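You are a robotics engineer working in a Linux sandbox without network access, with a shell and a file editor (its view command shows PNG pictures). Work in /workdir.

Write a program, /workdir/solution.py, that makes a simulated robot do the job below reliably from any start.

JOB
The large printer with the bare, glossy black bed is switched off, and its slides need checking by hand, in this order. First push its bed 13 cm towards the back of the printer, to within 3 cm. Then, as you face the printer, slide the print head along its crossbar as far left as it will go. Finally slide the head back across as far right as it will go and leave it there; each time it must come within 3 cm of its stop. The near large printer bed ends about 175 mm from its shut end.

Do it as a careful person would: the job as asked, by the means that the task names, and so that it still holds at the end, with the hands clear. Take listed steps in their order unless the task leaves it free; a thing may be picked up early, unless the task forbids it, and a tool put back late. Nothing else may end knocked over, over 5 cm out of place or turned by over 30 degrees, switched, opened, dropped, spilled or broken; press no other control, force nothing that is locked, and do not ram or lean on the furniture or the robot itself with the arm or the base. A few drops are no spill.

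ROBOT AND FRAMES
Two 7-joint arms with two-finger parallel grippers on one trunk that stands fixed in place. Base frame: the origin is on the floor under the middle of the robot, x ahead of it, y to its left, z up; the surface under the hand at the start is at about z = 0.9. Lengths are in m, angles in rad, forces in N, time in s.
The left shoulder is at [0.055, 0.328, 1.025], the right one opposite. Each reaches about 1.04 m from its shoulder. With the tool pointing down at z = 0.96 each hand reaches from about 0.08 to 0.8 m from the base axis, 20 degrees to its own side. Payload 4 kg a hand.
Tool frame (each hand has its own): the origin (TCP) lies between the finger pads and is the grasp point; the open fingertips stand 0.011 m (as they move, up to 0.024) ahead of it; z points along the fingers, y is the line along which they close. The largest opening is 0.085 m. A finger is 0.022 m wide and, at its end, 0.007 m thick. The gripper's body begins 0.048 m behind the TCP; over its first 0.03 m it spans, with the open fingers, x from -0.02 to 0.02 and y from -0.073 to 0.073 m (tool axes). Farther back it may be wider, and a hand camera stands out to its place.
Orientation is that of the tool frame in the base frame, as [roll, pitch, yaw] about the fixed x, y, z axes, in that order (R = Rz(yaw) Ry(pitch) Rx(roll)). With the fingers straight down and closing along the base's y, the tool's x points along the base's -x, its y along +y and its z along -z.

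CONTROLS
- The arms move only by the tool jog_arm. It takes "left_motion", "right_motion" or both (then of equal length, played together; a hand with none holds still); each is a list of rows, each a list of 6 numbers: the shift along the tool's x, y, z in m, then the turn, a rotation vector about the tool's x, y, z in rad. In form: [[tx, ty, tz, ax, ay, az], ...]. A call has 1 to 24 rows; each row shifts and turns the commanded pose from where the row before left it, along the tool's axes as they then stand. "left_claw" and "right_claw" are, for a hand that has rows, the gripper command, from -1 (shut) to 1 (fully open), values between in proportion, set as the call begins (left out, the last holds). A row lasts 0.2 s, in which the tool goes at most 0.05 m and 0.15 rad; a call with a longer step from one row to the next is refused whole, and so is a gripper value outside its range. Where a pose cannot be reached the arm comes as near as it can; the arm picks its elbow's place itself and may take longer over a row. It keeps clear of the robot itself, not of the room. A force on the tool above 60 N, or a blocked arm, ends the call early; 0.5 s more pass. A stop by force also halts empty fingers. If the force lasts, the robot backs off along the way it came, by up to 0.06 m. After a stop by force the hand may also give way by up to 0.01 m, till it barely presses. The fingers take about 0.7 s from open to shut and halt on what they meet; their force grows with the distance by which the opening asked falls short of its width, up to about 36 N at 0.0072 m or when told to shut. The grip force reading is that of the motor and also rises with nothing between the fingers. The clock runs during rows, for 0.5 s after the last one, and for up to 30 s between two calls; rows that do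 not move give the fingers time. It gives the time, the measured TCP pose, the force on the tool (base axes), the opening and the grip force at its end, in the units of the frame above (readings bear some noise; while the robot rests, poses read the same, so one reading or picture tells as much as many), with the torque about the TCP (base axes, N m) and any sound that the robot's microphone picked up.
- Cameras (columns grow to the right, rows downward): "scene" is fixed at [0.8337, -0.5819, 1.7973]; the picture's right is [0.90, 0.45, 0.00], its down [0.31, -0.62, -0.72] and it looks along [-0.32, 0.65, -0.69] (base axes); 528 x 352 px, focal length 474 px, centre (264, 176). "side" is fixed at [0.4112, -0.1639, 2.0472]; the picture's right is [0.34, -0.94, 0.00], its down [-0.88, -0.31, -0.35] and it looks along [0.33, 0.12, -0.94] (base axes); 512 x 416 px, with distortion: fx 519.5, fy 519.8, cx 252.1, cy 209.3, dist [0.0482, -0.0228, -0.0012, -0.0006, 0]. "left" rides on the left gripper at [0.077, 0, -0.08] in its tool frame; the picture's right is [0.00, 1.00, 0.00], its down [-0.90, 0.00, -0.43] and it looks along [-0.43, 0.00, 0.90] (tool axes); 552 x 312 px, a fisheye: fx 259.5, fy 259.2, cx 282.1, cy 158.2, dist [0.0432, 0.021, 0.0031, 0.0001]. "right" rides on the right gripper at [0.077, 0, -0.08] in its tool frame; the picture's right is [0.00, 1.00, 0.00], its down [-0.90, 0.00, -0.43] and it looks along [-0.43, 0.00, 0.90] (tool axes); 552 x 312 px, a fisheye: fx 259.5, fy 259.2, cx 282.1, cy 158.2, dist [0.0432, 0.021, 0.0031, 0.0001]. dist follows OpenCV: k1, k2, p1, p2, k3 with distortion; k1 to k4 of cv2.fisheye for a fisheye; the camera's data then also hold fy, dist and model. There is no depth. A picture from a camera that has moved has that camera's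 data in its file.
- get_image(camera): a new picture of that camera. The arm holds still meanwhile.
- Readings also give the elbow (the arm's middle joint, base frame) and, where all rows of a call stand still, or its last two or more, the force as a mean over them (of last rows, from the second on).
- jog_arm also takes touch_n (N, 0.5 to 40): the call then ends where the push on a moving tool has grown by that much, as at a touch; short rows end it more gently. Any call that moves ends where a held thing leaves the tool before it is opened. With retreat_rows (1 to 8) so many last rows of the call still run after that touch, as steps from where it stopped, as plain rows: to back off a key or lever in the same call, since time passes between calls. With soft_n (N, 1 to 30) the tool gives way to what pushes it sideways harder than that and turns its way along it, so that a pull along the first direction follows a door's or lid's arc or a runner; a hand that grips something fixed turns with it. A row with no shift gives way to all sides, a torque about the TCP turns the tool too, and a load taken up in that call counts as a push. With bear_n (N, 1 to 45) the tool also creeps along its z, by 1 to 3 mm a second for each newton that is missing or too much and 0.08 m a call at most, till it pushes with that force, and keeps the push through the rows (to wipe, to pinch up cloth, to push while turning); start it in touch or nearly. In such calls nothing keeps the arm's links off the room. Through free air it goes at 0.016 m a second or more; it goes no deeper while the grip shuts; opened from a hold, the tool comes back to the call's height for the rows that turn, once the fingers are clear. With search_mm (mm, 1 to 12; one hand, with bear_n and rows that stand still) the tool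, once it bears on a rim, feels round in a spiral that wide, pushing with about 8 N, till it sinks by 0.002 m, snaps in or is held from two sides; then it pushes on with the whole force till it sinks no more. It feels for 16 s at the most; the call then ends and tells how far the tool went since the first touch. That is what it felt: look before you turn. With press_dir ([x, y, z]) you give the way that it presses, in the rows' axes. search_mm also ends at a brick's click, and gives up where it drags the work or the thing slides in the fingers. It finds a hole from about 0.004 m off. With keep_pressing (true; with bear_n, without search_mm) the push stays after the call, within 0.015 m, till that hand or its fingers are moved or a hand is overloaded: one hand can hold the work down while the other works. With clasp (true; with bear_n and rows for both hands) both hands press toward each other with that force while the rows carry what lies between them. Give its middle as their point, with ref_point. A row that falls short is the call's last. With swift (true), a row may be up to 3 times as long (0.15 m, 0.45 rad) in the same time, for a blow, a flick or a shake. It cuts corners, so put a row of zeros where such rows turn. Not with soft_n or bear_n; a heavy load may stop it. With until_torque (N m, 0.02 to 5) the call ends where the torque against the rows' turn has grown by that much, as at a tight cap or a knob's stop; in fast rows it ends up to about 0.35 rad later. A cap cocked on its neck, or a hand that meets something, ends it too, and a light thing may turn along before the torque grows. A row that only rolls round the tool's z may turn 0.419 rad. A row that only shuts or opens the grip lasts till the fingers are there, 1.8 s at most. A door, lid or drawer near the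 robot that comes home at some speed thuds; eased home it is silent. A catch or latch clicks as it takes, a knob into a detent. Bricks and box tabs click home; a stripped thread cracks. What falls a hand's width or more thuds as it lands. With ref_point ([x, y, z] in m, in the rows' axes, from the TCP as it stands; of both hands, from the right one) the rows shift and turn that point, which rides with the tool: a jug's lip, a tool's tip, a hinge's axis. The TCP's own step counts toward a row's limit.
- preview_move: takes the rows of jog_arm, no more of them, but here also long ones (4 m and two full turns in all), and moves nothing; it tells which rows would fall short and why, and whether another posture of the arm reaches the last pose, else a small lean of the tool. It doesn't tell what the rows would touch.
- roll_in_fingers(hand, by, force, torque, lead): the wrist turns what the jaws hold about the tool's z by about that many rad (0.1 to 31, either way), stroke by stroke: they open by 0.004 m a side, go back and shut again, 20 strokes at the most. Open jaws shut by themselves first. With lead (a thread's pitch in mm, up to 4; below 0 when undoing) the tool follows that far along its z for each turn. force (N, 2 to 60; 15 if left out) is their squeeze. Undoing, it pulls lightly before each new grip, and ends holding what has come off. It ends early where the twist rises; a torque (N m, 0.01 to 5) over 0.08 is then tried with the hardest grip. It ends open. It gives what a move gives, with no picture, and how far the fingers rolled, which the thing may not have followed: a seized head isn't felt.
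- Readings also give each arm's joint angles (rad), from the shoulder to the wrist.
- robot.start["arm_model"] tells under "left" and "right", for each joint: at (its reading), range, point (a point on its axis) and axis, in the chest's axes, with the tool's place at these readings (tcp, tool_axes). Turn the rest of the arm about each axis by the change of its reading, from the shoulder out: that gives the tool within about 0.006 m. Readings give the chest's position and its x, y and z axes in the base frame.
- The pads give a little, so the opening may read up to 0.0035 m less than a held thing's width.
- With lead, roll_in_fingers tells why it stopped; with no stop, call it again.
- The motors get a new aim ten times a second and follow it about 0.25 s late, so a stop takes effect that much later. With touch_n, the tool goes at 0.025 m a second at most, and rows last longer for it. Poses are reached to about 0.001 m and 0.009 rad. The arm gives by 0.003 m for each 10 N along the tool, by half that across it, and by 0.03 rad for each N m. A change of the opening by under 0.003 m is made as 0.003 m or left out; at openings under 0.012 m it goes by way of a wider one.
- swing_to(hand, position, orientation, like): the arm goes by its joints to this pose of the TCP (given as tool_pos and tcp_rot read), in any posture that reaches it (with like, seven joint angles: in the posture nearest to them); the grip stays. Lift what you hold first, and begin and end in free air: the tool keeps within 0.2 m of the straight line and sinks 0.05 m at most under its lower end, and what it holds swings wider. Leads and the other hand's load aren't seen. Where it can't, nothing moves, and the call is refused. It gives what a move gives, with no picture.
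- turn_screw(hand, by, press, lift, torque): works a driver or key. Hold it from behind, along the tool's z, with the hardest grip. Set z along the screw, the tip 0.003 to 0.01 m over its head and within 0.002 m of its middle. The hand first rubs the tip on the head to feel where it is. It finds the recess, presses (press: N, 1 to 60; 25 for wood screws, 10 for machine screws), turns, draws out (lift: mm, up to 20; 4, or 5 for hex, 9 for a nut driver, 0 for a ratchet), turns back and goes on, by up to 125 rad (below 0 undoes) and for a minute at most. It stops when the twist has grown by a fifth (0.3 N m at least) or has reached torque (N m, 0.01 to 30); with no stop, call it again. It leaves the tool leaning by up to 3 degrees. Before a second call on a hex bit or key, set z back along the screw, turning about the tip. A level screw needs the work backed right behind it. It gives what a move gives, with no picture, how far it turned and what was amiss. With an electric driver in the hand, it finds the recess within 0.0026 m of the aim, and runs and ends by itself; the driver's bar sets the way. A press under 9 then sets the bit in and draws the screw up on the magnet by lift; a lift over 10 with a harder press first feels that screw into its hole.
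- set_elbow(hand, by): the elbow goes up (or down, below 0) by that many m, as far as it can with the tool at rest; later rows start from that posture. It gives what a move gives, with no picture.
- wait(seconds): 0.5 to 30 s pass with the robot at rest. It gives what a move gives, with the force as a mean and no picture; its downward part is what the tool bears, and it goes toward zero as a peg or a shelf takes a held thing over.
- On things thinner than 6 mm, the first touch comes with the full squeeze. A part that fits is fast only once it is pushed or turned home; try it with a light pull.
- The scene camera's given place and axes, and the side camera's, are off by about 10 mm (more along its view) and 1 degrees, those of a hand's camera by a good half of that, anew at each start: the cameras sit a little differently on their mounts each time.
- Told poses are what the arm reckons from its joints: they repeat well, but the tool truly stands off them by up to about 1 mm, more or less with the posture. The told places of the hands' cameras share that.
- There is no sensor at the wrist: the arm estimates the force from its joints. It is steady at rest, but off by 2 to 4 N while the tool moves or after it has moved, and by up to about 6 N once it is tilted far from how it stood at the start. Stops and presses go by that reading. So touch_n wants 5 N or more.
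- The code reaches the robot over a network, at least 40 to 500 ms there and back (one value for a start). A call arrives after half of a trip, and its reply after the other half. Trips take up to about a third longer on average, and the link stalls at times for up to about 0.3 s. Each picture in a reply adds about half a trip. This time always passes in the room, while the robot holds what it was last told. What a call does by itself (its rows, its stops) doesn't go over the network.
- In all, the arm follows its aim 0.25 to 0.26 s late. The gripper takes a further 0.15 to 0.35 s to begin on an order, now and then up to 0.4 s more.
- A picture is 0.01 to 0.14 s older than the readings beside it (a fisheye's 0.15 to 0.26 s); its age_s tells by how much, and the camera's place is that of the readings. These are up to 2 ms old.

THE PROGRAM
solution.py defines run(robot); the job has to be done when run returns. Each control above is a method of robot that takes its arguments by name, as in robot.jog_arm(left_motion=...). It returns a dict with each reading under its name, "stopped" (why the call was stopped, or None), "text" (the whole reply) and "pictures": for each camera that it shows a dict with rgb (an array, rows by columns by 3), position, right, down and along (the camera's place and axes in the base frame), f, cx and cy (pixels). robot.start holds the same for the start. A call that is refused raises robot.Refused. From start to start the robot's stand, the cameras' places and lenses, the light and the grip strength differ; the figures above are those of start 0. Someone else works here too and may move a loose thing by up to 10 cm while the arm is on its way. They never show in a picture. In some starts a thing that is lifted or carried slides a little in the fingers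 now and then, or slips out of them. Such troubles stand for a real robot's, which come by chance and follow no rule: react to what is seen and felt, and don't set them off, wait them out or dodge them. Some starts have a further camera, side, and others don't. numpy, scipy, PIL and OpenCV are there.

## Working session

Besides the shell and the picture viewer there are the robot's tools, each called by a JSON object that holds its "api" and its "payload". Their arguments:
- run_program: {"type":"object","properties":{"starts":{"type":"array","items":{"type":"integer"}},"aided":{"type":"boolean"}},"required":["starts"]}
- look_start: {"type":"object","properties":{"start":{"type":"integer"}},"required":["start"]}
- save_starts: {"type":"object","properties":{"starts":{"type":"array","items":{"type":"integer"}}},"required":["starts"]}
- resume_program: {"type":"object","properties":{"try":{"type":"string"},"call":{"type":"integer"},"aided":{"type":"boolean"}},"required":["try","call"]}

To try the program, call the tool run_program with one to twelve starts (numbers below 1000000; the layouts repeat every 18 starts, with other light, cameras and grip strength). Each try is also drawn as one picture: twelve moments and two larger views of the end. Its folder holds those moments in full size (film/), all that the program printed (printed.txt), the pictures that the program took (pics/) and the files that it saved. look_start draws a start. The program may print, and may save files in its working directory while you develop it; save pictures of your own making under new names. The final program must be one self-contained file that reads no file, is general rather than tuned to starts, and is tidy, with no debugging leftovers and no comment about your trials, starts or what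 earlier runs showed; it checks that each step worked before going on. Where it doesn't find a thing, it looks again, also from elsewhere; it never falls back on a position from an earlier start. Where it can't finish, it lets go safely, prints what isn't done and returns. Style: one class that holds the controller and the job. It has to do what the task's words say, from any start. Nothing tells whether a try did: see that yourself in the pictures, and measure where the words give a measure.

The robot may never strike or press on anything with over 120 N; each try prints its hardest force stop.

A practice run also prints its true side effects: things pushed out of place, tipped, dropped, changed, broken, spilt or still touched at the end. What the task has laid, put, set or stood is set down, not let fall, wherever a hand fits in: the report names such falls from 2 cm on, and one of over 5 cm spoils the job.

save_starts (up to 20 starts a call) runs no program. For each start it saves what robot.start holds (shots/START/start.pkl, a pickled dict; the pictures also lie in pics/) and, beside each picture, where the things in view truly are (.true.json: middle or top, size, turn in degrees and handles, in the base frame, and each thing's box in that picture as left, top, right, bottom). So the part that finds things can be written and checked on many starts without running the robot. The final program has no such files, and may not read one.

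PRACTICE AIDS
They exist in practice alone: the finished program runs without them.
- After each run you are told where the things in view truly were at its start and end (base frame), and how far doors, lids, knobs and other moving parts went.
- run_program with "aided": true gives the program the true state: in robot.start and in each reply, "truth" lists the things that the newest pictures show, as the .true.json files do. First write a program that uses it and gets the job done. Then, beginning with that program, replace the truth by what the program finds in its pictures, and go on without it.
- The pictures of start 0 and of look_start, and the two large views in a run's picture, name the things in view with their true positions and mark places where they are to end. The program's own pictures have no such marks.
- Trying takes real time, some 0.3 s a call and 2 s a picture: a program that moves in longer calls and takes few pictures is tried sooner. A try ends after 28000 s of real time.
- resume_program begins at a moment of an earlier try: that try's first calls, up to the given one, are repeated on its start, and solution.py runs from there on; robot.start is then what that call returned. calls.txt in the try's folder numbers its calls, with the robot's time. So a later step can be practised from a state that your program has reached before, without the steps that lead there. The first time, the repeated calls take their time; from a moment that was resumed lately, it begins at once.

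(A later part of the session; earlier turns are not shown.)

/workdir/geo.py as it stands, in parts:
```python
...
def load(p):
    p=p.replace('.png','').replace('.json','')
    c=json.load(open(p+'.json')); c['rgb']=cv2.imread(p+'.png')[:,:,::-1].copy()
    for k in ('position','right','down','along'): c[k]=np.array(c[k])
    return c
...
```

View /workdir/v/a.png

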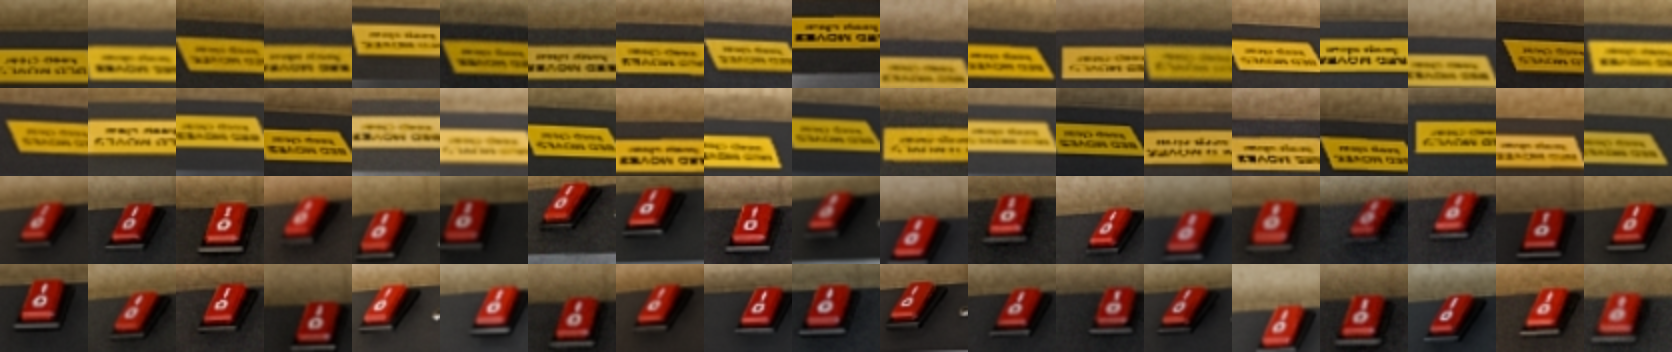

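```bash
cd /workdir; cat > solution.py <<'E'
"""Check the large printer's slides by hand: bed back, print head left, print head right.

The printer is found by the yellow label and the red switch on its front cover, the print
head by the blue tip of its levelling probe.  The bed is pushed at its front edge with shut
fingers; the head is slid by its motor, which lies loosely between the fingers, so that
nothing but the slide bears a load.  Places on the printer are (back, left, up) in metres
from the point midway between label and switch.
"""
from itertools import combinations, product

import cv2
import numpy as np
from scipy.spatial.transform import Rotation

UP = np.array([0.0, 0.0, 1.0])
SIDE = {"left": 1, "right": -1}
OTHER = {"left": "right", "right": "left"}

# The job.
BED_PUSH = 0.13
BED_TOLERANCE = 0.03

# Coloured marks: hue and its spread (degrees), saturations to try, visible area (m^2).
LABEL = dict(hue=46, spread=14, levels=(0.45, 0.6, 0.75), area=(1e-4, 25e-4))
SWITCH = dict(hue=3, spread=14, levels=(0.55, 0.75), area=(0.4e-4, 12e-4))
PROBE_TIP = dict(hue=202, spread=22, levels=(0.25, 0.4, 0.55), area=(0.1e-4, 4e-4))
WIRES = dict(hue=3, spread=14)

# The printer's build.
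MARK_SPACING = 0.477
BED_HEIGHT = 0.046
COVER_DEPTH = 0.035
PROBE_DEPTH = 0.415
RUN_MIDDLE = 0.06       # the cable chain takes up the right end of the crossbar
MOTOR_WIDTH = 0.042
PROBE_TO_MOTOR = np.array([-0.018, -0.057, 0.098])
PROBE_TO_WIRES = np.array([-0.036, -0.05, 0.014])

# The robot.  The arms mirror each other, so one posture serves both.
FULL_OPENING = 0.085
FINGER_HALF_WIDTH = 0.011
FINGER_REACH = 0.024
STRETCHED_ELBOW = 0.62
POSTURE_DOWN = [1.0, 0.1, 0.0, 1.3, 0.3, 1.5, 2.2]
POSTURE_AHEAD = [1.0, 0.15, 0.0, 1.9, 1.7, 1.0, -2.0]
PARKING = (0.33, 0.42, 1.22)

# Survey poses of each hand: x, y to its own side, z, forward lean (degrees).
SURVEY = [(0.36, 0.24, 1.26, 10), (0.30, 0.18, 1.30, 5), (0.32, 0.45, 1.30, 10),
          (0.44, 0.20, 1.30, 25), (0.28, 0.33, 1.22, 0)]
# Views of the head: back, left of where it is sought, up from the bed.
HEAD_VIEWS = [(0.16, 0.08, 0.24), (0.24, 0.16, 0.22), (0.26, 0.10, 0.20), (0.24, 0.13, 0.14),
              (0.22, 0.02, 0.22), (0.22, -0.07, 0.22), (0.22, -0.16, 0.22),
              (0.20, 0.05, 0.36), (0.20, 0.16, 0.36), (0.22, 0.25, 0.24), (0.22, 0.32, 0.24)]


class PrinterCheck:
    """The controller of the two arms, and the job."""

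    def __init__(self, robot):
        self.robot = robot
        self.state = robot.start
        self.aim = {hand: self.pose(hand) for hand in SIDE}
        self.hand = None
        self.origin = None
        self.axes = np.eye(3)
        self.bed_top = BED_HEIGHT
        self.motor = None
        self.way_out = []
        self.todo = ["push the bed back", "slide the head to its left stop",
                     "slide the head to its right stop"]

    # ---- The job ----

    def run(self):
        try:
            self.find_printer()
            self.push_bed()
            self.todo.pop(0)
            self.take_head(around=0.0)
            self.slide_head("left")
            self.todo.pop(0)
            self.slide_head("right")
            self.leave_head()
            self.todo.pop(0)
            print("Done: bed pushed back, head slid to its left stop and left at its right stop.")
        except (RuntimeError, self.robot.Refused) as trouble:
            print(f"Stopped: {trouble}.  Not done: {'; '.join(self.todo)}.")
        try:
            self.get_clear()
        except (RuntimeError, self.robot.Refused) as trouble:
            print(f"The hand may not be clear: {trouble}.")

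    def find_printer(self):
        """Set the printer's frame from the hand cameras and choose the working hand."""
        views = [self.state["pictures"].get(hand) or self.look(hand) for hand in SIDE]
        for x, y, z, lean in SURVEY:
            for hand, side in SIDE.items():
                self.travel(hand, (x, side * y, z), self.facing(lean), exact=False)
                views.append(self.look(hand))
            found = self.printer_in(views)
            if found:
                break
        else:
            raise RuntimeError("the printer with the black bed was not found")
        self.hand = "left" if (found[0] + RUN_MIDDLE * found[1][:, 1])[1] > 0 else "right"
        self.park(OTHER[self.hand])
        self.origin, self.axes = found
        self.swing(self.at(0.02, 0, 0.26), self.facing(20), POSTURE_DOWN)
        views.append(self.look(self.hand))
        self.origin, self.axes = self.printer_in(views) or found
        print(f"Printer front at {np.round(self.origin, 3)}; working with the {self.hand} hand.")

    def push_bed(self):
        """Push the bed back by its front edge, and measure how far it went."""
        self.set_opening(0.0)
        picture, edge = self.see_bed_edge(COVER_DEPTH)
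        self.feel_bed_top(edge + 0.045)
        first = self.bed_edge_in(picture)
        if first is None:
            picture, first = self.see_bed_edge(edge)
        moved = 0.0
        for _ in range(3):
            self.push_edge(first + moved, BED_PUSH - moved)
            moved = self.see_bed_edge(first + BED_PUSH)[1] - first
            print(f"The bed has gone back {moved * 1000:.0f} mm.")
            if moved > BED_PUSH - BED_TOLERANCE / 3:
                break
        if abs(moved - BED_PUSH) > BED_TOLERANCE:
            raise RuntimeError("the bed did not end where it should")
        self.travel(self.hand, self.at(0.12, 0, self.bed_top + 0.24), self.facing(45))

    def see_bed_edge(self, expected):
        """Look at the bed's front edge from before it; give the picture and the edge's depth."""
        for back, left, up in ((0, 0, 0), (-0.02, 0.04, 0.02), (0.06, -0.04, 0.02), (0.12, 0, 0.03)):
            place = self.at(expected - 0.03 + back, left, self.bed_top + 0.10 + up)
            self.travel(self.hand, place, self.facing(30), exact=False)
            picture = self.look(self.hand)
            edge = self.bed_edge_in(picture)
            if edge is not None:
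                return picture, edge
        raise RuntimeError("the bed's front edge was not found")

    def feel_bed_top(self, depth):
        """Take the bed's height with a light touch of the fingertips."""
        seen = self.bed_top + FINGER_REACH
        self.travel(self.hand, self.at(depth, 0, seen + 0.035), self.facing(0))
        self.way_out = [(0, 0, 0.06)]
        felt = self.feel(self.at(depth, 0, seen - 0.025), lambda place: place[2] < seen + 0.02)
        if felt is None:
            raise RuntimeError("the bed's top was not felt where it was seen")
        self.bed_top = felt[2] - FINGER_REACH
        self.travel(self.hand, self.at(depth, 0, felt[2] + 0.025))
        self.way_out = []

    def push_edge(self, edge, distance):
        """Set the fingertips before the bed's edge, above the cover, and push that far."""
        level = self.bed_top + FINGER_REACH - 0.009
        contact = edge - FINGER_HALF_WIDTH
        self.travel(self.hand, self.at(contact - 0.025, 0, level + 0.034), self.facing(0))
        self.way_out = [(-0.015, 0, 0), (0, 0, 0.06)]
        self.feel(self.at(contact - 0.025, 0, level), lambda place: False)
        if self.here()[2] > level + 0.004:
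            raise RuntimeError("there is no room for the fingers before the bed")
        felt = self.feel(self.at(contact + 0.02, 0, level), lambda place: place[0] > contact - 0.015)
        goal = (contact if felt is None else felt[0]) + distance
        for _ in range(5):
            missing = goal - self.here()[0]
            if missing < 0.002:
                break
            depth = self.local(self.aim[self.hand][0])[0] + missing
            self.jog(self.hand, self.at(depth, 0, level), step=0.005, touch_n=40)
        self.get_clear()

    def take_head(self, around):
        """Find the print head and get its motor between the fingers."""
        self.swing(self.at(0.13, around, self.bed_top + 0.24), self.ahead(), POSTURE_AHEAD)
        for attempt in range(3):
            self.set_opening(FULL_OPENING)
            motor = self.find_head(around, least_views=3 + attempt)
            if motor is None:
                raise RuntimeError("the print head was not found")
            self.travel(self.hand, self.at(*(motor - (0.10, 0, 0))), self.ahead())
            self.travel(self.hand, self.at(*(motor - (0.05, 0, 0))))
            self.way_out = [(-0.13, 0, 0)]
            felt = self.feel(self.at(*motor), lambda place: place[0] > motor[0] - 0.012, step=0.004)
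            if felt is not None:
                motor[0] = felt[0] - 0.018
                self.travel(self.hand, self.at(*motor))
            if self.here()[0] > motor[0] - 0.012 and self.holds_motor():
                self.motor = motor
                return
            self.get_clear()
            around = motor[1]
        raise RuntimeError("the print head could not be taken by its motor")

    def find_head(self, around, least_views):
        """Look from place after place till the head is found; give where to hold it, or None."""
        views = []
        for back, left, up in HEAD_VIEWS:
            place = self.at(back, around + left, self.bed_top + up)
            self.travel(self.hand, place, self.ahead(), exact=False)
            views.append(self.look(self.hand))
            motor = self.motor_in(views) if len(views) >= least_views else None
            if motor is not None:
                return motor
        return None

    def holds_motor(self):
        """Pinch what lies between the fingers, tell whether it is the motor, and loosen again."""
        self.set_opening(MOTOR_WIDTH - 0.008)
        width = self.state[self.hand + "_finger_gap"]
        self.set_opening(MOTOR_WIDTH + 0.007)
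        return abs(width - MOTOR_WIDTH) < 0.005

    def slide_head(self, way):
        """Slide the head to its stop; change hands where the arm's reach ends before it."""
        for _ in range(3):
            at_stop = self.slide_on(SIDE[way])
            if at_stop and self.holds_motor():
                print(f"The head is at its {way} stop, {self.here()[1] * 1000:+.0f} mm from the middle.")
                return
            around = self.here()[1]
            self.get_clear()
            if not at_stop:
                self.travel(self.hand, self.at(0.13, around, self.bed_top + 0.24), exact=False)
                self.park(self.hand)
                self.hand = OTHER[self.hand]
            self.take_head(around)
        raise RuntimeError(f"the head did not reach its {way} stop")

    def slide_on(self, sign):
        """Push the head along the crossbar.  True at its stop, False where the reach ends.

        It is at the stop once a push well above its running drag, made from a standstill,
        takes it no farther.
        """
        direction = sign * self.axes[:, 1]
        rest = self.force()
        drag, limit, stalled = None, 22.0, False
        for _ in range(40):
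            if self.state[self.hand + "_joint angles"][3] < STRETCHED_ELBOW:
                return False
            before = self.here()[1]
            push = (rest - self.force()) @ direction
            left = self.local(self.aim[self.hand][0])[1] + sign * 0.04
            self.jog(self.hand, self.at(self.motor[0], left, self.motor[2]), self.ahead(),
                     step=0.0025 if stalled else 0.004, touch_n=float(np.clip(limit - push, 5, 40)))
            gone = sign * (self.here()[1] - before)
            if self.fell_short():
                return False
            if not self.state["stopped"] and gone > 0.03:
                drag = min(drag or np.inf, max(2.0, (rest - self.force()) @ direction))
                limit = min(drag + 15, 52)
            if gone > 0.006:
                stalled = False
            elif self.met_something() or not self.state["stopped"]:
                if (stalled and drag is not None) or limit > 45:
                    self.jog(self.hand, self.at(self.motor[0], self.here()[1], self.motor[2]))
                    return True
                stalled = True
                limit += 8 if drag is None else 4
        raise RuntimeError("the head's stop was not felt")

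    def leave_head(self):
        """Let go, and see that the head has stayed at its right stop."""
        for _ in range(2):
            stop = self.here()[1]
            self.get_clear()
            motor = self.find_head(stop, least_views=2)
            if motor is None or motor[1] < stop + 0.02:
                self.travel(self.hand, self.at(0.10, 0, self.bed_top + 0.24), exact=False)
                return
            self.take_head(motor[1])
            self.slide_head("right")
        raise RuntimeError("the head does not stay at its right stop")

    def get_clear(self):
        """Let go of what lies between the fingers and take the hand out of the printer."""
        shifts, self.way_out = self.way_out, []
        if shifts and self.state[self.hand + "_finger_gap"] > 0.01:
            self.set_opening(FULL_OPENING)
        for shift in shifts:
            goal = self.at(*(self.here() + shift))
            for _ in range(2):
                self.jog(self.hand, goal, step=0.015)
                if not self.state["stopped"]:
                    break

    # ---- Moving ----

    def pose(self, hand):
        return (np.array(self.state[hand + "_tool_pos"]),
                Rotation.from_euler("xyz", self.state[hand + "_tcp_rot"]))

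    def force(self):
        return np.array(self.state[self.hand + "_wrist_force"])

    def at(self, back, left, up):
        return self.origin + self.axes @ (back, left, up)

    def local(self, point):
        return (point - self.origin) @ self.axes

    def here(self):
        return self.local(self.pose(self.hand)[0])

    def facing(self, lean):
        """Fingers down, leaning that many degrees towards the printer's back; camera behind."""
        return Rotation.from_matrix(self.axes) * Rotation.from_euler("y", 180 - lean, degrees=True)

    def ahead(self):
        """Fingers nearly level, towards the printer's back; camera on top."""
        return self.facing(80) * Rotation.from_euler("z", np.pi)

    def met_something(self):
        reason = self.state["stopped"] or ""
        return "force" in reason or "blocked" in reason

    def fell_short(self):
        return "out of reach" in self.state["text"]

    def jog(self, hand, position, rotation=None, step=0.04, **options):
        """Take the commanded pose along a straight line, and keep track of it."""
        start, start_rotation = self.aim[hand]
        position = np.array(position, float)
        rotation = start_rotation if rotation is None else rotation
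        shift, turn = position - start, (start_rotation.inv() * rotation).as_rotvec()
        count = max(1, int(np.ceil(max(np.linalg.norm(shift) / step, np.linalg.norm(turn) / 0.12))))
        rows = []
        for i in range(count):
            tool = start_rotation * Rotation.from_rotvec(turn * i / count)
            rows.append((np.r_[tool.inv().apply(shift), turn] / count).tolist())
        self.aim[hand] = (position, rotation)
        for i in range(0, count, 24):
            self.state = self.robot.jog_arm(**{hand + "_motion": rows[i:i + 24]}, **options)
            if self.state["stopped"] or self.fell_short():
                self.aim[hand] = self.pose(hand)
                break

    def travel(self, hand, position, rotation=None, exact=True):
        """Move through free air and check the arrival."""
        rotation = self.aim[hand][1] if rotation is None else rotation
        for _ in range(2):
            self.aim[hand] = self.pose(hand)
            self.jog(hand, position, rotation, step=0.035)
            if self.met_something():
                raise RuntimeError(f"the {hand} hand met something on its way")
            now, now_rotation = self.pose(hand)
            if np.linalg.norm(now - position) < 0.005 and (now_rotation.inv() * rotation).magnitude() < 0.05:
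                return
        if exact:
            raise RuntimeError(f"the {hand} hand cannot reach {np.round(position, 3)}")

    def feel(self, position, plausible, step=0.0025):
        """Creep towards a position; give the place of the first plausible touch, or None."""
        for threshold in (6, 7, 9):
            self.jog(self.hand, position, step=step, touch_n=threshold)
            if not self.state["stopped"]:
                break
            if plausible(self.here()):
                return self.here()
        return None

    def swing(self, position, rotation, posture):
        """Go by the joints into a posture that leaves the arm room for what follows."""
        for lift in (0.0, 0.04, 0.08):
            try:
                self.state = self.robot.swing_to(
                    hand=self.hand, position=(position + lift * UP).tolist(),
                    orientation=rotation.as_euler("xyz").tolist(), like=posture)
                break
            except self.robot.Refused:
                continue
        self.aim[self.hand] = self.pose(self.hand)
        if self.met_something():
            raise RuntimeError(f"the {self.hand} hand met something on its way")
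        self.travel(self.hand, position, rotation)

    def park(self, hand):
        x, y, z = PARKING
        self.travel(hand, (x, SIDE[hand] * y, z), exact=False)

    def set_opening(self, width):
        self.state = self.robot.jog_arm(**{self.hand + "_motion": [[0.0] * 6],
                                           self.hand + "_claw": 2 * width / FULL_OPENING - 1})
        if self.state["stopped"]:
            self.aim[self.hand] = self.pose(self.hand)

    # ---- Seeing ----

    def look(self, hand):
        return self.robot.get_image(camera=hand)["pictures"][hand]

    def printer_in(self, views):
        """Origin and axes of the printer with the black bed, or None."""
        def on_bench(point):
            return 0.15 < point[0] < 0.8 and abs(point[1]) < 0.8 and 0.9 < point[2] < 1.06

        best, best_score = None, 0.0
        for (label, label_views), (switch, switch_views) in product(
                self.locate(views, LABEL, on_bench), self.locate(views, SWITCH, on_bench)):
            span = switch - label
            misfit = np.hypot(np.hypot(*span[:2]) - MARK_SPACING, span[2])
            if misfit > 0.035 or span[1] < 0.7 * MARK_SPACING:
                continue
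            left = np.r_[span[:2], 0] / np.hypot(*span[:2])
            frame = (label + switch) / 2, np.column_stack([np.cross(left, UP), left, UP])
            score = len(label_views) + len(switch_views) - misfit / 0.035
            if score > best_score and self.bed_shade(views, *frame) < 0.55:
                best, best_score = frame, score
        return best

    def bed_shade(self, views, origin, axes):
        """The brightness of a printer's bed, as a share of the bright parts of the pictures."""
        places = list(product(np.linspace(0.10, 0.30, 9), np.linspace(-0.2, 0.2, 17), [BED_HEIGHT]))
        shades = []
        for picture in views:
            grey = cv2.cvtColor(picture["rgb"], cv2.COLOR_RGB2GRAY)
            values = self.sample(picture, grey, (origin + places @ axes.T)[None])
            shades.extend(values[np.isfinite(values)] / np.percentile(grey, 90))
        return np.median(shades) if shades else np.inf

    def bed_edge_in(self, picture):
        """Depth of the bed's front edge, or None: the sharpest rise out of the shadow under it."""
        depths = np.arange(-0.03, 0.30, 0.001)
        depth, left = np.meshgrid(depths, np.linspace(-0.16, 0.16, 65), indexing="ij")
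        light = np.log(cv2.cvtColor(picture["rgb"], cv2.COLOR_RGB2GRAY) + 8.0)
        best, best_rise = None, 0.35
        for slant in np.linspace(-0.05, 0.05, 11):
            places = np.stack([depth + slant * left, left, np.full_like(left, self.bed_top)], -1)
            values = cv2.blur(self.sample(picture, light, self.origin + places @ self.axes.T), (1, 3))
            rise = np.percentile(np.nan_to_num(values[6:] - values[:-6]), 35, axis=1)
            if rise.max() > best_rise:
                best, best_rise = depths[rise.argmax() + 3], rise.max()
        return best

    def motor_in(self, views):
        """Where to hold the head, or None: by a blue probe tip with red wires beside it."""
        def on_gantry(point):
            back, left, up = self.local(point)
            return abs(back - PROBE_DEPTH) < 0.035 and abs(left) < 0.36 and 0 < up - self.bed_top < 0.5

        for tip, seen_in in self.locate(views, PROBE_TIP, on_gantry):
            wires = tip + self.axes @ PROBE_TO_WIRES
            offsets = np.array(list(product([0], np.linspace(-0.03, 0.03, 61), np.linspace(-0.015, 0.015, 31))))
            patch = (wires + offsets @ self.axes.T)[None]
            shares = [np.nan_to_num(self.sample(views[i], self.mask(views[i], WIRES, 0.4), patch)).mean()
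                      for i in seen_in]
            if np.median(shares) > 0.02:
                return self.local(tip) + PROBE_TO_MOTOR
        return None

    def locate(self, views, mark, allowed):
        """Places where a mark shows in two or more views, with those views, the best first."""
        blobs = [self.blobs(picture, mark) for picture in views]
        eyes = [np.array(picture["position"]) for picture in views]

        def miss(view, blob, point):
            """How far a blob's ray passes from a point, as a share of what is allowed."""
            ray, solid_angle = blob
            reach = (point - eyes[view]) @ ray
            if reach < 0.05 or not mark["area"][0] < solid_angle * reach ** 2 < mark["area"][1]:
                return np.inf
            return np.linalg.norm(eyes[view] + reach * ray - point) / (0.008 + 0.025 * reach)

        found = {}
        for a, b in combinations(range(len(views)), 2):
            for one, two in product(blobs[a], blobs[b]):
                if abs(one[0] @ two[0]) > np.cos(np.radians(10)):
                    continue
                point = self.intersect([(eyes[a], one[0]), (eyes[b], two[0])])
                if not allowed(point) or max(miss(a, one, point), miss(b, two, point)) > 1:
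                    continue
                chosen = {}
                for view, in_view in enumerate(blobs):
                    misses = [miss(view, blob, point) for blob in in_view]
                    if misses and min(misses) <= 1:
                        chosen[view] = int(np.argmin(misses))
                point = self.intersect([(eyes[v], blobs[v][k][0]) for v, k in chosen.items()])
                error = np.mean([miss(v, blobs[v][k], point) for v, k in chosen.items()])
                if allowed(point) and error < 1:
                    found[tuple(chosen.items())] = (error - len(chosen), point, list(chosen))
        return [(point, seen_in) for _, point, seen_in in sorted(found.values(), key=lambda f: f[0])]

    def blobs(self, picture, mark):
        """Patches of a mark's colour that lie wholly in the picture, as (ray, solid angle)."""
        height, width = picture["rgb"].shape[:2]
        found = []
        for level in mark["levels"]:
            mask = cv2.morphologyEx(self.mask(picture, mark, level), cv2.MORPH_CLOSE, np.ones((3, 3)))
            _, _, stats, centres = cv2.connectedComponentsWithStats(mask)
            for (x, y, w, h, area), centre in zip(stats[1:], centres[1:]):
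                whole = x > 0 and y > 0 and x + w < width and y + h < height
                known = any(np.linalg.norm(centre - other) < 4 for other, _ in found)
                if whole and not known and 5 <= area < 4000:
                    found.append((centre, area))
        return [(self.ray(picture, centre), area / picture["f"] ** 2) for centre, area in found]

    @staticmethod
    def mask(picture, mark, least_saturation):
        smooth = cv2.GaussianBlur(picture["rgb"].astype(np.float32) / 255, (3, 3), 0)
        hue, saturation, value = cv2.split(cv2.cvtColor(smooth, cv2.COLOR_RGB2HSV))
        near = np.abs((hue - mark["hue"] + 180) % 360 - 180) < mark["spread"]
        return (near & (saturation > least_saturation) & (value > 0.2)).astype(np.uint8)

    @staticmethod
    def intersect(rays):
        """The point nearest to all of these (eye, direction) rays."""
        across = [np.eye(3) - np.outer(ray, ray) for _, ray in rays]
        return np.linalg.lstsq(sum(across), sum(m @ eye for m, (eye, _) in zip(across, rays)), rcond=None)[0]

    @staticmethod
    def lens(picture):
        """A hand camera's axes (as rows), its matrix and its fisheye distortion."""
        matrix = [[picture["f"], 0, picture["cx"]], [0, picture["fy"], picture["cy"]], [0, 0, 1]]
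        return (np.array([picture["right"], picture["down"], picture["along"]], float),
                np.array(matrix, float), np.array(picture["dist"], float))

    def ray(self, picture, pixel):
        axes, matrix, distortion = self.lens(picture)
        flat = cv2.fisheye.undistortPoints(np.array([[pixel]], float), matrix, distortion)[0, 0]
        ray = np.r_[flat, 1] @ axes
        return ray / np.linalg.norm(ray)

    def sample(self, picture, image, points):
        """An image's values at a grid of points in the base frame; NaN outside the picture."""
        axes, matrix, distortion = self.lens(picture)
        seen = (points - picture["position"]) @ axes.T
        flat = seen[..., :2] / np.maximum(seen[..., 2:], 1e-6)
        pixels = cv2.fisheye.distortPoints(flat.reshape(1, -1, 2), matrix, distortion)
        return cv2.remap(image.astype(np.float32), pixels.reshape(flat.shape).astype(np.float32), None,
                         cv2.INTER_LINEAR, borderMode=cv2.BORDER_CONSTANT, borderValue=np.nan)


def run(robot):
    PrinterCheck(robot).run()
E
cat > off.py <<'E'
import glob,pickle,time,sys
from geo import *
import solution as S
np.set_printoptions(precision=4,suppress=True,linewidth=200)
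class R: start=pickle.load(open('shots/0/start.pkl','rb'))
for s in (1,2,3,13):
    yc=-0.085+0.05*(s%3)
    f=[x for x in sorted(glob.glob(f'runs/005_start{s}/pics/*.png')) if 'left' in x or 'right' in x]
    V=[load(x) for x in f]
    c=S.PrinterCheck(R); t=time.time()
    a=c.printer_in(V[:4]); b=c.printer_in(V[:5])
    print(s,a[0]-[0,yc,0],np.degrees(a[1][1,0]).round(2),b[0]-[0,yc,0],np.degrees(b[1][1,0]).round(2),'shade',c.bed_shade(V[:4],*a).round(2),'far',c.bed_shade(V[:4],a[0]-[0,0.95,0],a[1]),round(time.time()-t,2))
    for m in (S.LABEL,S.SWITCH): print('   ',[(p-[0,yc,0],v) for p,v in c.locate(V[:5],m,lambda p:0.9<p[2]<1.06 and 0.15<p[0]<0.8)][:2])
    c.origin,c.axes=b; c.bed_top=1.011-c.origin[2]
    print('   edge',c.bed_edge_in(V[5])+c.origin[0],c.bed_edge_in(V[6])+c.origin[0])
    m=c.motor_in(V[7:10]); print('   motor',None if m is None else c.at(*m)-[0,yc,0])
E
python3 off.py
```

```text
1 [0.3706 0.0029 0.9593] 1.44 [0.37   0.0022 0.9612] 1.31 shade 0.27 far 0.660708442408377 0.54
    [(array([ 0.3755, -0.2363,  0.9611]), [1, 2, 3, 4]), (array([ 0.3685, -0.2322,  0.9653]), [1, 2, 3, 4])]
    [(array([0.3646, 0.2408, 0.9612]), [0, 2, 3, 4]), (array([0.3648, 0.2382, 0.9629]), [0, 2, 3, 4])]Traceback (most recent call last):
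  File "/workdir/off.py", line 15, in <module>
    print('   edge',c.bed_edge_in(V[5])+c.origin[0],c.bed_edge_in(V[6])+c.origin[0])
                                                    ~~~~~~~~~~~~~~~~~~~^~~~~~~~~~~~
TypeError: unsupported operand type(s) for +: 'NoneType' and 'float'
```

```bash
cd /workdir; cat > off2.py <<'E'
import glob,pickle,time,sys
from geo import *
import solution as S
np.set_printoptions(precision=2,suppress=True,linewidth=220)
class R: start=pickle.load(open('shots/0/start.pkl','rb'))
ims=[]
for s in (1,2,3,13):
    yc=-0.085+0.05*(s%3)
    f=[x for x in sorted(glob.glob(f'runs/005_start{s}/pics/*.png')) if 'left' in x or 'right' in x]
    V=[load(x) for x in f]
    c=S.PrinterCheck(R); c.origin=np.array([0.364,yc,0.965])
    for p in V[5:7]:
        depths = np.arange(-0.03, 0.30, 0.001)
        depth, left = np.meshgrid(depths, np.linspace(-0.16, 0.16, 65), indexing="ij")
        light = np.log(cv2.cvtColor(p["rgb"], cv2.COLOR_RGB2GRAY) + 8.0)
        places = np.stack([depth , left, np.full_like(left, c.bed_top)], -1)
        v=c.sample(p, light, c.origin + places)
        print(s,np.isnan(v).mean().round(2),end=' ')
        v=cv2.GaussianBlur(v,(1,3),0)
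        rise=np.percentile(np.nan_to_num(v[6:]-v[:-6]),35,axis=1)
        pk=[i for i in range(1,len(rise)-1) if rise[i]==rise[max(0,i-6):i+7].max() and rise[i]>0.08]
        print([(round(float(depths[i+3]+0.364),3),round(float(rise[i]),2)) for i in pk])
E
python3 off2.py
```

```text
1 0.0 [(0.37, 0.37), (0.4, 0.68), (0.526, 0.14)]
1 0.3 [(0.529, 0.91), (0.598, 0.08), (0.635, 0.08)]
2 0.0 [(0.341, 0.13), (0.372, 0.36), (0.401, 0.81), (0.532, 0.08)]
2 0.3 [(0.531, 0.9), (0.561, 0.1), (0.607, 0.09)]
3 0.0 [(0.344, 0.1), (0.37, 0.4), (0.398, 0.77), (0.524, 0.13)]
3 0.3 [(0.529, 0.92)]
13 0.0 [(0.349, 0.08), (0.369, 0.28), (0.398, 0.83)]
13 0.3 [(0.529, 1.08)]
```

```bash
cd /workdir; python3 - <<'E'
s=open('solution.py').read()
a=s.index('    def bed_edge_in(self, picture):'); b=s.index('    def motor_in(self, views):')
s=s[:a]+'''    def bed_edge_in(self, picture):
        """Depth of the bed's front edge, or None: the last sharp rise in light across the bed."""
        depths = np.arange(-0.03, 0.30, 0.001)
        depth, left = np.meshgrid(depths, np.linspace(-0.16, 0.16, 65), indexing="ij")
        light = np.log(cv2.cvtColor(picture["rgb"], cv2.COLOR_RGB2GRAY) + 8.0)
        rises = []
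        for slant in np.linspace(-0.06, 0.06, 25):
            places = np.stack([depth + slant * left, left, np.full_like(left, self.bed_top)], -1)
            values = self.sample(picture, light, self.origin + places @ self.axes.T)
            values = cv2.GaussianBlur(values, (1, 3), 0)
            rises.append(np.percentile(np.nan_to_num(values[6:] - values[:-6]), 35, axis=1))
        self.dbg=np.degrees(np.linspace(-0.06, 0.06, 25)[np.argmax(np.max(rises,axis=1))])
        rise = max(rises, key=np.max)
        sharp = np.flatnonzero(rise > max(0.3, 0.5 * rise.max()))
        if not len(sharp):
            return None
        last = sharp[sharp > sharp[-1] - 8]
        return depths[last[rise[last].argmax()] + 3]

'''+s[b:]
s=s.replace('''                known = any(np.linalg.norm(centre - other) < 4 for other, _ in found)
                if whole and not known and 5 <= area < 4000:
                    found.append((centre, area))
        return [(self.ray(picture, centre), area / picture["f"] ** 2) for centre, area in found]''','''                known = any(np.linalg.norm(centre - other) < 0.6 * np.sqrt(size) and size < 8 * area
                            for other, size in found)
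                if whole and not known and 5 <= area < 4000:
                    found.append((centre, area))
        return [(self.ray(picture, centre), area / picture["f"] ** 2) for centre, area in found]''')
open('solution.py','w').write(s)
s=open('off.py').read()
s=s.replace("    print('   edge',c.bed_edge_in(V[5])+c.origin[0],c.bed_edge_in(V[6])+c.origin[0])","    for p in V[5:7]: print('   edge',round(c.bed_edge_in(p)+c.origin[0],4),'yaw by edge',round(np.degrees(b[1][1,0])-c.dbg,2))")
open('off.py','w').write(s)
E
python3 off.py
```

```text
1 [0.3709 0.0014 0.9598] 1.37 [0.3701 0.0009 0.962 ] 1.29 shade 0.26 far 0.6651938183060109 0.5
    [(array([ 0.3755, -0.2363,  0.9611]), [1, 2, 3, 4]), (array([ 0.3685, -0.2322,  0.9653]), [1, 2, 3, 4])]
    [(array([0.3648, 0.2382, 0.9629]), [0, 2, 3, 4]), (array([0.7595, 0.6462, 0.9656]), [2, 4])]
   edge 0.3991 yaw by edge 0.72
   edge 0.5291 yaw by edge 0.72
   motor [0.7551 0.0237 1.2332]
2 [0.3677 0.0042 0.9635] 0.91 [0.3684 0.0044 0.9642] 0.9 shade 0.24 far 0.6475806451612903 2.15
    [(array([ 0.3722, -0.2345,  0.9651]), [1, 2, 3, 4]), (array([0.7345, 0.1266, 1.0539]), [2, 3, 4])]
    [(array([0.3646, 0.2433, 0.9633]), [0, 2, 3, 4]), (array([0.78  , 0.6722, 0.9601]), [2, 4])]
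   edge 0.4014 yaw by edge -0.53
   edge 0.5304 yaw by edge -1.1
   motor [0.7605 0.0163 1.2326]
3 [ 0.3677 -0.0017  0.9628] 1.13 [ 0.368  -0.0013  0.9636] 1.01 shade 0.28 far 0.6575212647928994 0.98
    [(array([ 0.3722, -0.2397,  0.9667]), [1, 3, 4]), (array([ 0.4727, -0.4358,  1.0148]), [1, 3, 4])]
    [(array([0.3638, 0.237 , 0.9605]), [0, 2, 3, 4])]
   edge 0.398 yaw by edge 0.15
   edge 0.529 yaw by edge 0.15
   motor [0.7618 0.0277 1.2301]
13 [0.3704 0.0044 0.9699] 0.91 [0.3696 0.0045 0.9695] 0.84 shade 0.23 far 0.6539156500668449 0.26
    [(array([ 0.3731, -0.2331,  0.9708]), [1, 2, 3, 4]), (array([ 0.3609, -0.2372,  0.9217]), [1, 3, 4])]
    [(array([0.3661, 0.242 , 0.9683]), [0, 2, 3, 4]), (array([0.7688, 0.6667, 0.9689]), [2, 4])]
   edge 0.3986 yaw by edge -0.87
   edge 0.5296 yaw by edge -0.3
   motor [0.7531 0.023  1.2351]
```

```bash
cd /workdir; python3 - <<'E'
s=open('solution.py').read()
def rep(a,b):
    global s
    assert s.count(a)==1,(s.count(a),a)
    s=s.replace(a,b)
rep("        self.dbg=np.degrees(np.linspace(-0.06, 0.06, 25)[np.argmax(np.max(rises,axis=1))])\n","")
rep("np.linspace(-0.06, 0.06, 25)","np.linspace(-0.05, 0.05, 11)")
rep("MARK_SPACING = 0.477\n","LABEL_TO_SWITCH = np.array([-0.0085, 0.476, -0.002])\n")
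rep("COVER_DEPTH = 0.035","COVER_DEPTH = 0.03")
rep("PROBE_DEPTH = 0.415","PROBE_DEPTH = 0.408")
rep("[-0.018, -0.057, 0.098]","[-0.014, -0.058, 0.096]")
rep("[-0.036, -0.05, 0.014]","[-0.032, -0.05, 0.012]")
rep('''            misfit = np.hypot(np.hypot(*span[:2]) - MARK_SPACING, span[2])
            if misfit > 0.035 or span[1] < 0.7 * MARK_SPACING:
                continue
            left = np.r_[span[:2], 0] / np.hypot(*span[:2])
            frame = (label + switch) / 2, np.column_stack([np.cross(left, UP), left, UP])
''','''            yaw = np.arctan2(span[1], span[0]) - np.arctan2(LABEL_TO_SWITCH[1], LABEL_TO_SWITCH[0])
            axes = Rotation.from_euler("z", yaw).as_matrix()
            misfit = np.linalg.norm(span - axes @ LABEL_TO_SWITCH)
            if misfit > 0.035 or np.cos(yaw) < 0.7:
                continue
            frame = (label + switch) / 2, axes
''')
a=s.index('    def blobs(self, picture, mark):'); b=s.index('    @staticmethod\n    def intersect')
s=s[:a]+'''    def blobs(self, picture, mark):
        """Whole patches of a mark's colour that stand out from their ground, as (ray, solid angle)."""
        height, width = picture["rgb"].shape[:2]
        found = []
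        for level in mark["levels"]:
            mask, tint = self.colour(picture, mark, level)
            mask = cv2.morphologyEx(mask, cv2.MORPH_CLOSE, np.ones((3, 3)))
            count, labels, stats, centres = cv2.connectedComponentsWithStats(mask)
            for i in range(1, count):
                x, y, w, h, area = stats[i]
                if not (5 <= area < 4000 and x > 0 and y > 0 and x + w < width and y + h < height):
                    continue
                window = np.s_[max(y - 4, 0):y + h + 4, max(x - 4, 0):x + w + 4]
                patch = (labels[window] == i).astype(np.uint8)
                ring = cv2.dilate(patch, np.ones((9, 9))) > cv2.dilate(patch, np.ones((3, 3)))
                distinct = np.median(tint[window][ring]) < 0.5 * np.median(tint[window][patch > 0])
                known = any(np.linalg.norm(centres[i] - centre) < 0.7 * np.sqrt(size) and size < 8 * area
                            for centre, size in found)
                if distinct and not known:
                    found.append((centres[i], area))
        return [(self.ray(picture, centre), area / picture["f"] ** 2) for centre, area in found]

    @staticmethod
    def colour(picture, mark, least_saturation):
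        """The mask of a mark's colour, and how strongly each pixel is tinted with it."""
        smooth = cv2.GaussianBlur(picture["rgb"].astype(np.float32) / 255, (3, 3), 0)
        hue, saturation, value = cv2.split(cv2.cvtColor(smooth, cv2.COLOR_RGB2HSV))
        likeness = np.cos(np.radians(hue - mark["hue"]))
        mask = (likeness > np.cos(np.radians(mark["spread"]))) & (saturation > least_saturation) & (value > 0.2)
        return mask.astype(np.uint8), likeness * saturation * value

'''+s[b:]
rep('''            shares = [np.nan_to_num(self.sample(views[i], self.mask(views[i], WIRES, 0.4), patch)).mean()
                      for i in seen_in]
''','''            shares = [np.nan_to_num(self.sample(views[i], self.colour(views[i], WIRES, 0.4)[0], patch)).mean()
                      for i in seen_in]
''')
open('main.py','w').write(s); open('solution.py','w').write(s)
s=open('off.py').read()
s=s.replace(",'yaw by edge',round(np.degrees(b[1][1,0])-c.dbg,2))",")")
open('off.py','w').write(s)
E
python3 off.py
cat > dbg.py <<'E'


class Logged:
    def __init__(s, robot):
        s.r = robot; s.start = robot.start; s.Refused = robot.Refused; s.f = open('log.txt', 'w')
    def __getattr__(s, name):
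        def call(**k):
            L = getattr(s.r, name)(**k)
            if name == 'get_image':
                print('   pic', k, file=s.f); return L
            h = k.get('hand') or ('left' if 'left_motion' in k else 'right')
            print(h[0], name[:3], L['clock'], len(k.get(h + '_motion', [])), 'tn', round(k.get('touch_n', 0), 1), L[h + '_tool_pos'], 'F', L[h + '_wrist_force'], 'gap', L[h + '_finger_gap'], 'q4', L[h + '_joint angles'][3], (L['stopped'] or '')[24:60], 'SHORT' if 'out of reach' in L['text'] else '', file=s.f, flush=True)
            return L
        return call


def run(robot):
    PrinterCheck(Logged(robot)).run()
E
cat main.py dbg.py > solution.py
```

```text
1 [0.3709 0.0014 0.9598] 0.35 [0.3701 0.0009 0.962 ] 0.27 shade 0.26 far 0.6681937172774869 0.22
    [(array([ 0.3755, -0.2363,  0.9611]), [1, 2, 3, 4]), (array([ 0.3827, -0.2621,  0.9367]), [2, 4])]
    [(array([0.3648, 0.2382, 0.9629]), [0, 2, 3, 4]), (array([0.7595, 0.6462, 0.9656]), [2, 4])]
   edge 0.4001
   edge 0.5291
   motor [0.7581 0.023  1.2312]
2 [0.3677 0.0042 0.9635] -0.11 [0.3684 0.0044 0.9642] -0.12 shade 0.24 far 0.6475647986925709 0.18
    [(array([ 0.3722, -0.2345,  0.9651]), [1, 2, 3, 4])]
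    [(array([0.3646, 0.2433, 0.9633]), [0, 2, 3, 4]), (array([0.78  , 0.6722, 0.9601]), [2, 4])]
   edge 0.4014
   edge 0.5304
   motor [0.7635 0.0156 1.2306]
3 [ 0.3677 -0.0017  0.9628] 0.11 [ 0.368  -0.0013  0.9636] -0.01 shade 0.28 far 0.6560033577175639 0.14
    [(array([ 0.3722, -0.2397,  0.9667]), [1, 3, 4])]
    [(array([0.3638, 0.237 , 0.9605]), [0, 2, 3, 4])]
   edge 0.398
   edge 0.529
   motor [0.7648 0.027  1.2281]
13 [0.3704 0.0044 0.9699] -0.11 [0.3696 0.0045 0.9695] -0.18 shade 0.23 far 0.6506577435661764 0.12
    [(array([ 0.3731, -0.2331,  0.9708]), [1, 2, 3, 4])]
    [(array([0.3661, 0.242 , 0.9683]), [0, 2, 3, 4]), (array([0.7688, 0.6667, 0.9689]), [2, 4])]
   edge 0.3986
   edge 0.5296
   motor [0.756  0.0223 1.2331]
```

{"api": "run_program", "payload": {"starts": [21,22,23]}}

```text
start 21: the program ran to its end; ended at 238 s after 146 calls; force stops 0; side effects: none; picture: runs/007_start21/film.png
truly, at the start (base frame, m): near large printer bed middle [0.659, -0.085, 1.002], slid to -0.105 (shut -0.15, open 0.2); near large printer print head middle [0.798, -0.122, 1.22], slid to -0.02 (shut -0.22, open 0.1); near large printer print key middle [0.517, 0.316, 0.999], slid to -0.0 (shut 0.0, open 0.003); near large printer home key middle [0.501, 0.316, 0.982], slid to -0.0 (shut 0.0, open 0.003); near large printer heat key middle [0.517, 0.28, 0.999], slid to -0.0 (shut 0.0, open 0.003); near large printer probe key middle [0.501, 0.28, 0.982], slid to -0.0 (shut 0.0, open 0.003); near large printer load key middle [0.517, 0.244, 0.999], slid to -0.0 (shut 0.0, open 0.003); near large printer stop key middle [0.501, 0.244, 0.982], slid to -0.0 (shut 0.0, open 0.003); near large printer power switch middle [0.364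, 0.155, 0.964], turned to -7.0 degrees (shut -7.0, open 7.0); hex driver middle [0.394, -0.512, 0.904], turned -145.0 degrees; far large printer home key middle [0.525, -0.634, 1.011], slid to -0.0 (shut 0.0, open 0.003); far large printer print key middle [0.541, -0.634, 1.029], slid to -0.0 (shut 0.0, open 0.003); far large printer probe key middle [0.525, -0.67, 1.011], slid to -0.0 (shut 0.0, open 0.003); far large printer heat key middle [0.541, -0.67, 1.029], slid to -0.0 (shut 0.0, open 0.003); solid bed glue tin middle [0.66, 0.49, 0.911], turned -90.0 degrees; far large printer stop key middle [0.525, -0.706, 1.011], slid to -0.0 (shut 0.0, open 0.003)
truly, at the end (base frame, m): near large printer bed middle [0.788, -0.085, 1.002], slid to 0.0245 (shut -0.15, open 0.2); near large printer print head middle [0.798, 0.078, 1.218], slid to -0.22 (shut -0.22, open 0.1); near large printer load key middle [0.517, 0.244, 0.999], slid to -0.0 (shut 0.0, open 0.003); near large printer gantry middle [0.826, -0.072, 1.181], slid to 0.106 (shut 0.0, open 0.44); near large printer heat key middle [0.517, 0.28, 0.999], slid to -0.0 (shut 0.0, open 0.003); near large printer stop key middle [0.501, 0.244, 0.982], slid to -0.0 (shut 0.0, open 0.003); near large printer print key middle [0.517, 0.316, 0.999], slid to -0.0 (shut 0.0, open 0.003); near large printer home key middle [0.501, 0.316, 0.982], slid to -0.0 (shut 0.0, open 0.003); near large printer probe key middle [0.501, 0.28, 0.982], slid to -0.0 (shut 0.0, open 0.003); near large printer power switch middle [0.364, 0.155, 0.964], turned to -7.0 degrees (shut -7.0, open 7.0)
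truly, parts that move: near large printer bed slides from -150 (shut) to 200 (open) mm: -105 at the start, -105 to 24.5 on the way, 24.5 at the end; near large printer print head slides from -220 (shut) to 100 (open) mm: -20 at the start, -220 to -20 on the way, -220 at the end; near large printer print key slides from 0 (shut) to 3 (open) mm: -0 at the start, -0 to -0 on the way, -0 at the end; near large printer home key slides from 0 (shut) to 3 (open) mm: -0 at the start, -0 to -0 on the way, -0 at the end; near large printer heat key slides from 0 (shut) to 3 (open) mm: -0 at the start, -0 to -0 on the way, -0 at the end; near large printer probe key slides from 0 (shut) to 3 (open) mm: -0 at the start, -0 to -0 on the way, -0 at the end; near large printer load key slides from 0 (shut) to 3 (open) mm: -0 at the start, -0 to -0 on the way, -0 at the end; near large printer stop key slides from 0 (shut) to 3 (open) mm: -0 at the start, -0 to -0 on the way, -0 at the end
Printer front at [ 0.374 -0.087  0.96 ]; working with the right hand.
The bed has gone back 130 mm.
Stopped: the head did not reach its left stop.  Not done: slide the head to its left stop; slide the head to its right stop.

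start 22: the program ran to its end; ended at 153 s after 71 calls; force stops 0; side effects: none; picture: runs/007_start22/film.png
truly, at the start (base frame, m): near large printer bed middle [0.659, -0.035, 1.002], slid to -0.105 (shut -0.15, open 0.2); near large printer print head middle [0.798, -0.072, 1.22], slid to -0.02 (shut -0.22, open 0.1); near large printer heat key middle [0.517, 0.33, 0.999], slid to -0.0 (shut 0.0, open 0.003); near large printer probe key middle [0.501, 0.33, 0.982], slid to -0.0 (shut 0.0, open 0.003); near large printer print key middle [0.517, 0.366, 0.999], slid to -0.0 (shut 0.0, open 0.003); near large printer home key middle [0.501, 0.366, 0.982], slid to -0.0 (shut 0.0, open 0.003); near large printer load key middle [0.517, 0.294, 0.999], slid to -0.0 (shut 0.0, open 0.003); near large printer stop key middle [0.501, 0.294, 0.982], slid to -0.0 (shut 0.0, open 0.003); near large printer power switch middle [0.364, 0.205, 0.964], turned to -7.0 degrees (shut -7.0, open 7.0); hex driver middle [0.394, -0.462, 0.904], turned -145.0 degrees; far large printer home key middle [0.525, -0.584, 1.011], slid to -0.0 (shut 0.0, open 0.003); far large printer print key middle [0.541, -0.584, 1.029], slid to -0.0 (shut 0.0, open 0.003); far large printer probe key middle [0.525, -0.62, 1.011], slid to -0.0 (shut 0.0, open 0.003); far large printer heat key middle [0.541, -0.62, 1.029], slid to -0.0 (shut 0.0, open 0.003); far large printer stop key middle [0.525, -0.656, 1.011], slid to -0.0 (shut 0.0, open 0.003); far large printer load key middle [0.541, -0.656, 1.029], slid to -0.0 (shut 0.0, open 0.003)
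truly, at the end (base frame, m): near large printer bed middle [0.789, -0.035, 1.002], slid to 0.025 (shut -0.15, open 0.2); near large printer print head middle [0.798, -0.192, 1.218], slid to 0.1 (shut -0.22, open 0.1); hex driver middle [0.394, -0.462, 0.904], turned -145.0 degrees; far large printer print key middle [0.541, -0.584, 1.029], slid to -0.0 (shut 0.0, open 0.003); far large printer home key middle [0.525, -0.584, 1.011], slid to -0.0 (shut 0.0, open 0.003); far large printer heat key middle [0.541, -0.62, 1.029], slid to -0.0 (shut 0.0, open 0.003); far large printer probe key middle [0.525, -0.62, 1.011], slid to -0.0 (shut 0.0, open 0.003); near large printer gantry middle [0.826, -0.022, 1.181], slid to 0.1064 (shut 0.0, open 0.44); far large printer load key middle [0.541, -0.656, 1.029], slid to -0.0 (shut 0.0, open 0.003); far large printer stop key middle [0.525, -0.656, 1.011], slid to -0.0 (shut 0.0, open 0.003); near large printer power switch middle [0.364, 0.205, 0.964], turned to -7.0 degrees (shut -7.0, open 7.0); far large printer power switch middle [0.341, -0.745, 0.964], turned to -7.0 degrees (shut -7.0, open 7.0); near large printer load key middle [0.517, 0.294, 0.999], slid to -0.0 (shut 0.0, open 0.003); near large printer stop key middle [0.501, 0.294, 0.982], slid to -0.0 (shut 0.0, open 0.003); near large printer heat key middle [0.517, 0.33, 0.999], slid to -0.0 (shut 0.0, open 0.003)
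truly, parts that move: near large printer bed slides from -150 (shut) to 200 (open) mm: -105 at the start, -105 to 25 on the way, 25 at the end; near large printer print head slides from -220 (shut) to 100 (open) mm: -20 at the start, -220 to 100 on the way, 100 at the end; near large printer heat key slides from 0 (shut) to 3 (open) mm: -0 at the start, -0 to -0 on the way, -0 at the end; near large printer probe key slides from 0 (shut) to 3 (open) mm: -0 at the start, -0 to -0 on the way, -0 at the end; near large printer print key slides from 0 (shut) to 3 (open) mm: -0 at the start, -0 to -0 on the way, -0 at the end; near large printer home key slides from 0 (shut) to 3 (open) mm: -0 at the start, -0 to -0 on the way, -0 at the end; near large printer load key slides from 0 (shut) to 3 (open) mm: -0 at the start, -0 to -0 on the way, -0 at the end; near large printer stop key slides from 0 (shut) to 3 (open) mm: -0 at the start, -0 to -0 on the way, -0 at the end
Printer front at [ 0.37  -0.035  0.96 ]; working with the left hand.
The bed has gone back 130 mm.
The head is at its left stop, +221 mm from the middle.
The head is at its right stop, -100 mm from the middle.
Done: bed pushed back, head slid to its left stop and left at its right stop.

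start 23: the program ran to its end; ended at 169 s after 71 calls; force stops 0; side effects: none; picture: runs/007_start23/film.png
truly, at the start (base frame, m): near large printer bed middle [0.659, 0.015, 1.002], slid to -0.105 (shut -0.15, open 0.2); near large printer print head middle [0.798, -0.022, 1.22], slid to -0.02 (shut -0.22, open 0.1); near large printer power switch middle [0.364, 0.255, 0.964], turned to -7.0 degrees (shut -7.0, open 7.0); near large printer load key middle [0.517, 0.344, 0.999], slid to -0.0 (shut 0.0, open 0.003); near large printer stop key middle [0.501, 0.344, 0.982], slid to -0.0 (shut 0.0, open 0.003); near large printer heat key middle [0.517, 0.38, 0.999], slid to -0.0 (shut 0.0, open 0.003); near large printer probe key middle [0.501, 0.38, 0.982], slid to -0.0 (shut 0.0, open 0.003); near large printer print key middle [0.517, 0.416, 0.999], slid to -0.0 (shut 0.0, open 0.003); near large printer home key middle [0.501, 0.416, 0.982], slid to -0.0 (shut 0.0, open 0.003); hex driver middle [0.394, -0.412, 0.904], turned -145.0 degrees; far large printer home key middle [0.525, -0.534, 1.011], slid to -0.0 (shut 0.0, open 0.003); far large printer probe key middle [0.525, -0.57, 1.011], slid to -0.0 (shut 0.0, open 0.003); far large printer heat key middle [0.541, -0.57, 1.029], slid to -0.0 (shut 0.0, open 0.003); far large printer stop key middle [0.525, -0.606, 1.011], slid to -0.0 (shut 0.0, open 0.003); far large printer load key middle [0.541, -0.606, 1.029], slid to -0.0 (shut 0.0, open 0.003); far large printer power switch middle [0.341, -0.695, 0.964], turned to -7.0 degrees (shut -7.0, open 7.0)
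truly, at the end (base frame, m): near large printer bed middle [0.789, 0.015, 1.002], slid to 0.0254 (shut -0.15, open 0.2); near large printer print head middle [0.798, -0.142, 1.218], slid to 0.1 (shut -0.22, open 0.1); far large printer print key middle [0.541, -0.534, 1.029], slid to -0.0 (shut 0.0, open 0.003); far large printer home key middle [0.525, -0.534, 1.011], slid to -0.0 (shut 0.0, open 0.003); hex driver middle [0.394, -0.412, 0.904], turned -145.0 degrees; far large printer probe key middle [0.525, -0.57, 1.011], slid to -0.0 (shut 0.0, open 0.003); far large printer stop key middle [0.525, -0.606, 1.011], slid to -0.0 (shut 0.0, open 0.003); near large printer gantry middle [0.826, 0.028, 1.181], slid to 0.1062 (shut 0.0, open 0.44); far large printer power switch middle [0.341, -0.695, 0.964], turned to -7.0 degrees (shut -7.0, open 7.0); near large printer power switch middle [0.364, 0.255, 0.964], turned to -7.0 degrees (shut -7.0, open 7.0); near large printer load key middle [0.517, 0.344, 0.999], slid to -0.0 (shut 0.0, open 0.003); near large printer stop key middle [0.501, 0.344, 0.982], slid to -0.0 (shut 0.0, open 0.003); near large printer heat key middle [0.517, 0.38, 0.999], slid to -0.0 (shut 0.0, open 0.003)
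truly, parts that move: near large printer bed slides from -150 (shut) to 200 (open) mm: -105 at the start, -105 to 25.4 on the way, 25.4 at the end; near large printer print head slides from -220 (shut) to 100 (open) mm: -20 at the start, -220 to 100 on the way, 100 at the end; near large printer power switch turns from -7 (shut) to 7 (open) degrees: -7 at the start, -7 to -7 on the way, -7 at the end; near large printer load key slides from 0 (shut) to 3 (open) mm: -0 at the start, -0 to -0 on the way, -0 at the end; near large printer stop key slides from 0 (shut) to 3 (open) mm: -0 at the start, -0 to -0 on the way, -0 at the end; near large printer heat key slides from 0 (shut) to 3 (open) mm: -0 at the start, -0 to -0 on the way, -0 at the end; near large printer probe key slides from 0 (shut) to 3 (open) mm: -0 at the start, -0 to -0 on the way, -0 at the end; near large printer print key slides from 0 (shut) to 3 (open) mm: -0 at the start, -0 to -0 on the way, -0 at the end
Printer front at [0.371 0.02  0.96 ]; working with the left hand.
The bed has gone back 130 mm.
The head is at its left stop, +215 mm from the middle.
The head is at its right stop, -105 mm from the middle.
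Done: bed pushed back, head slid to its left stop and left at its right stop.
```

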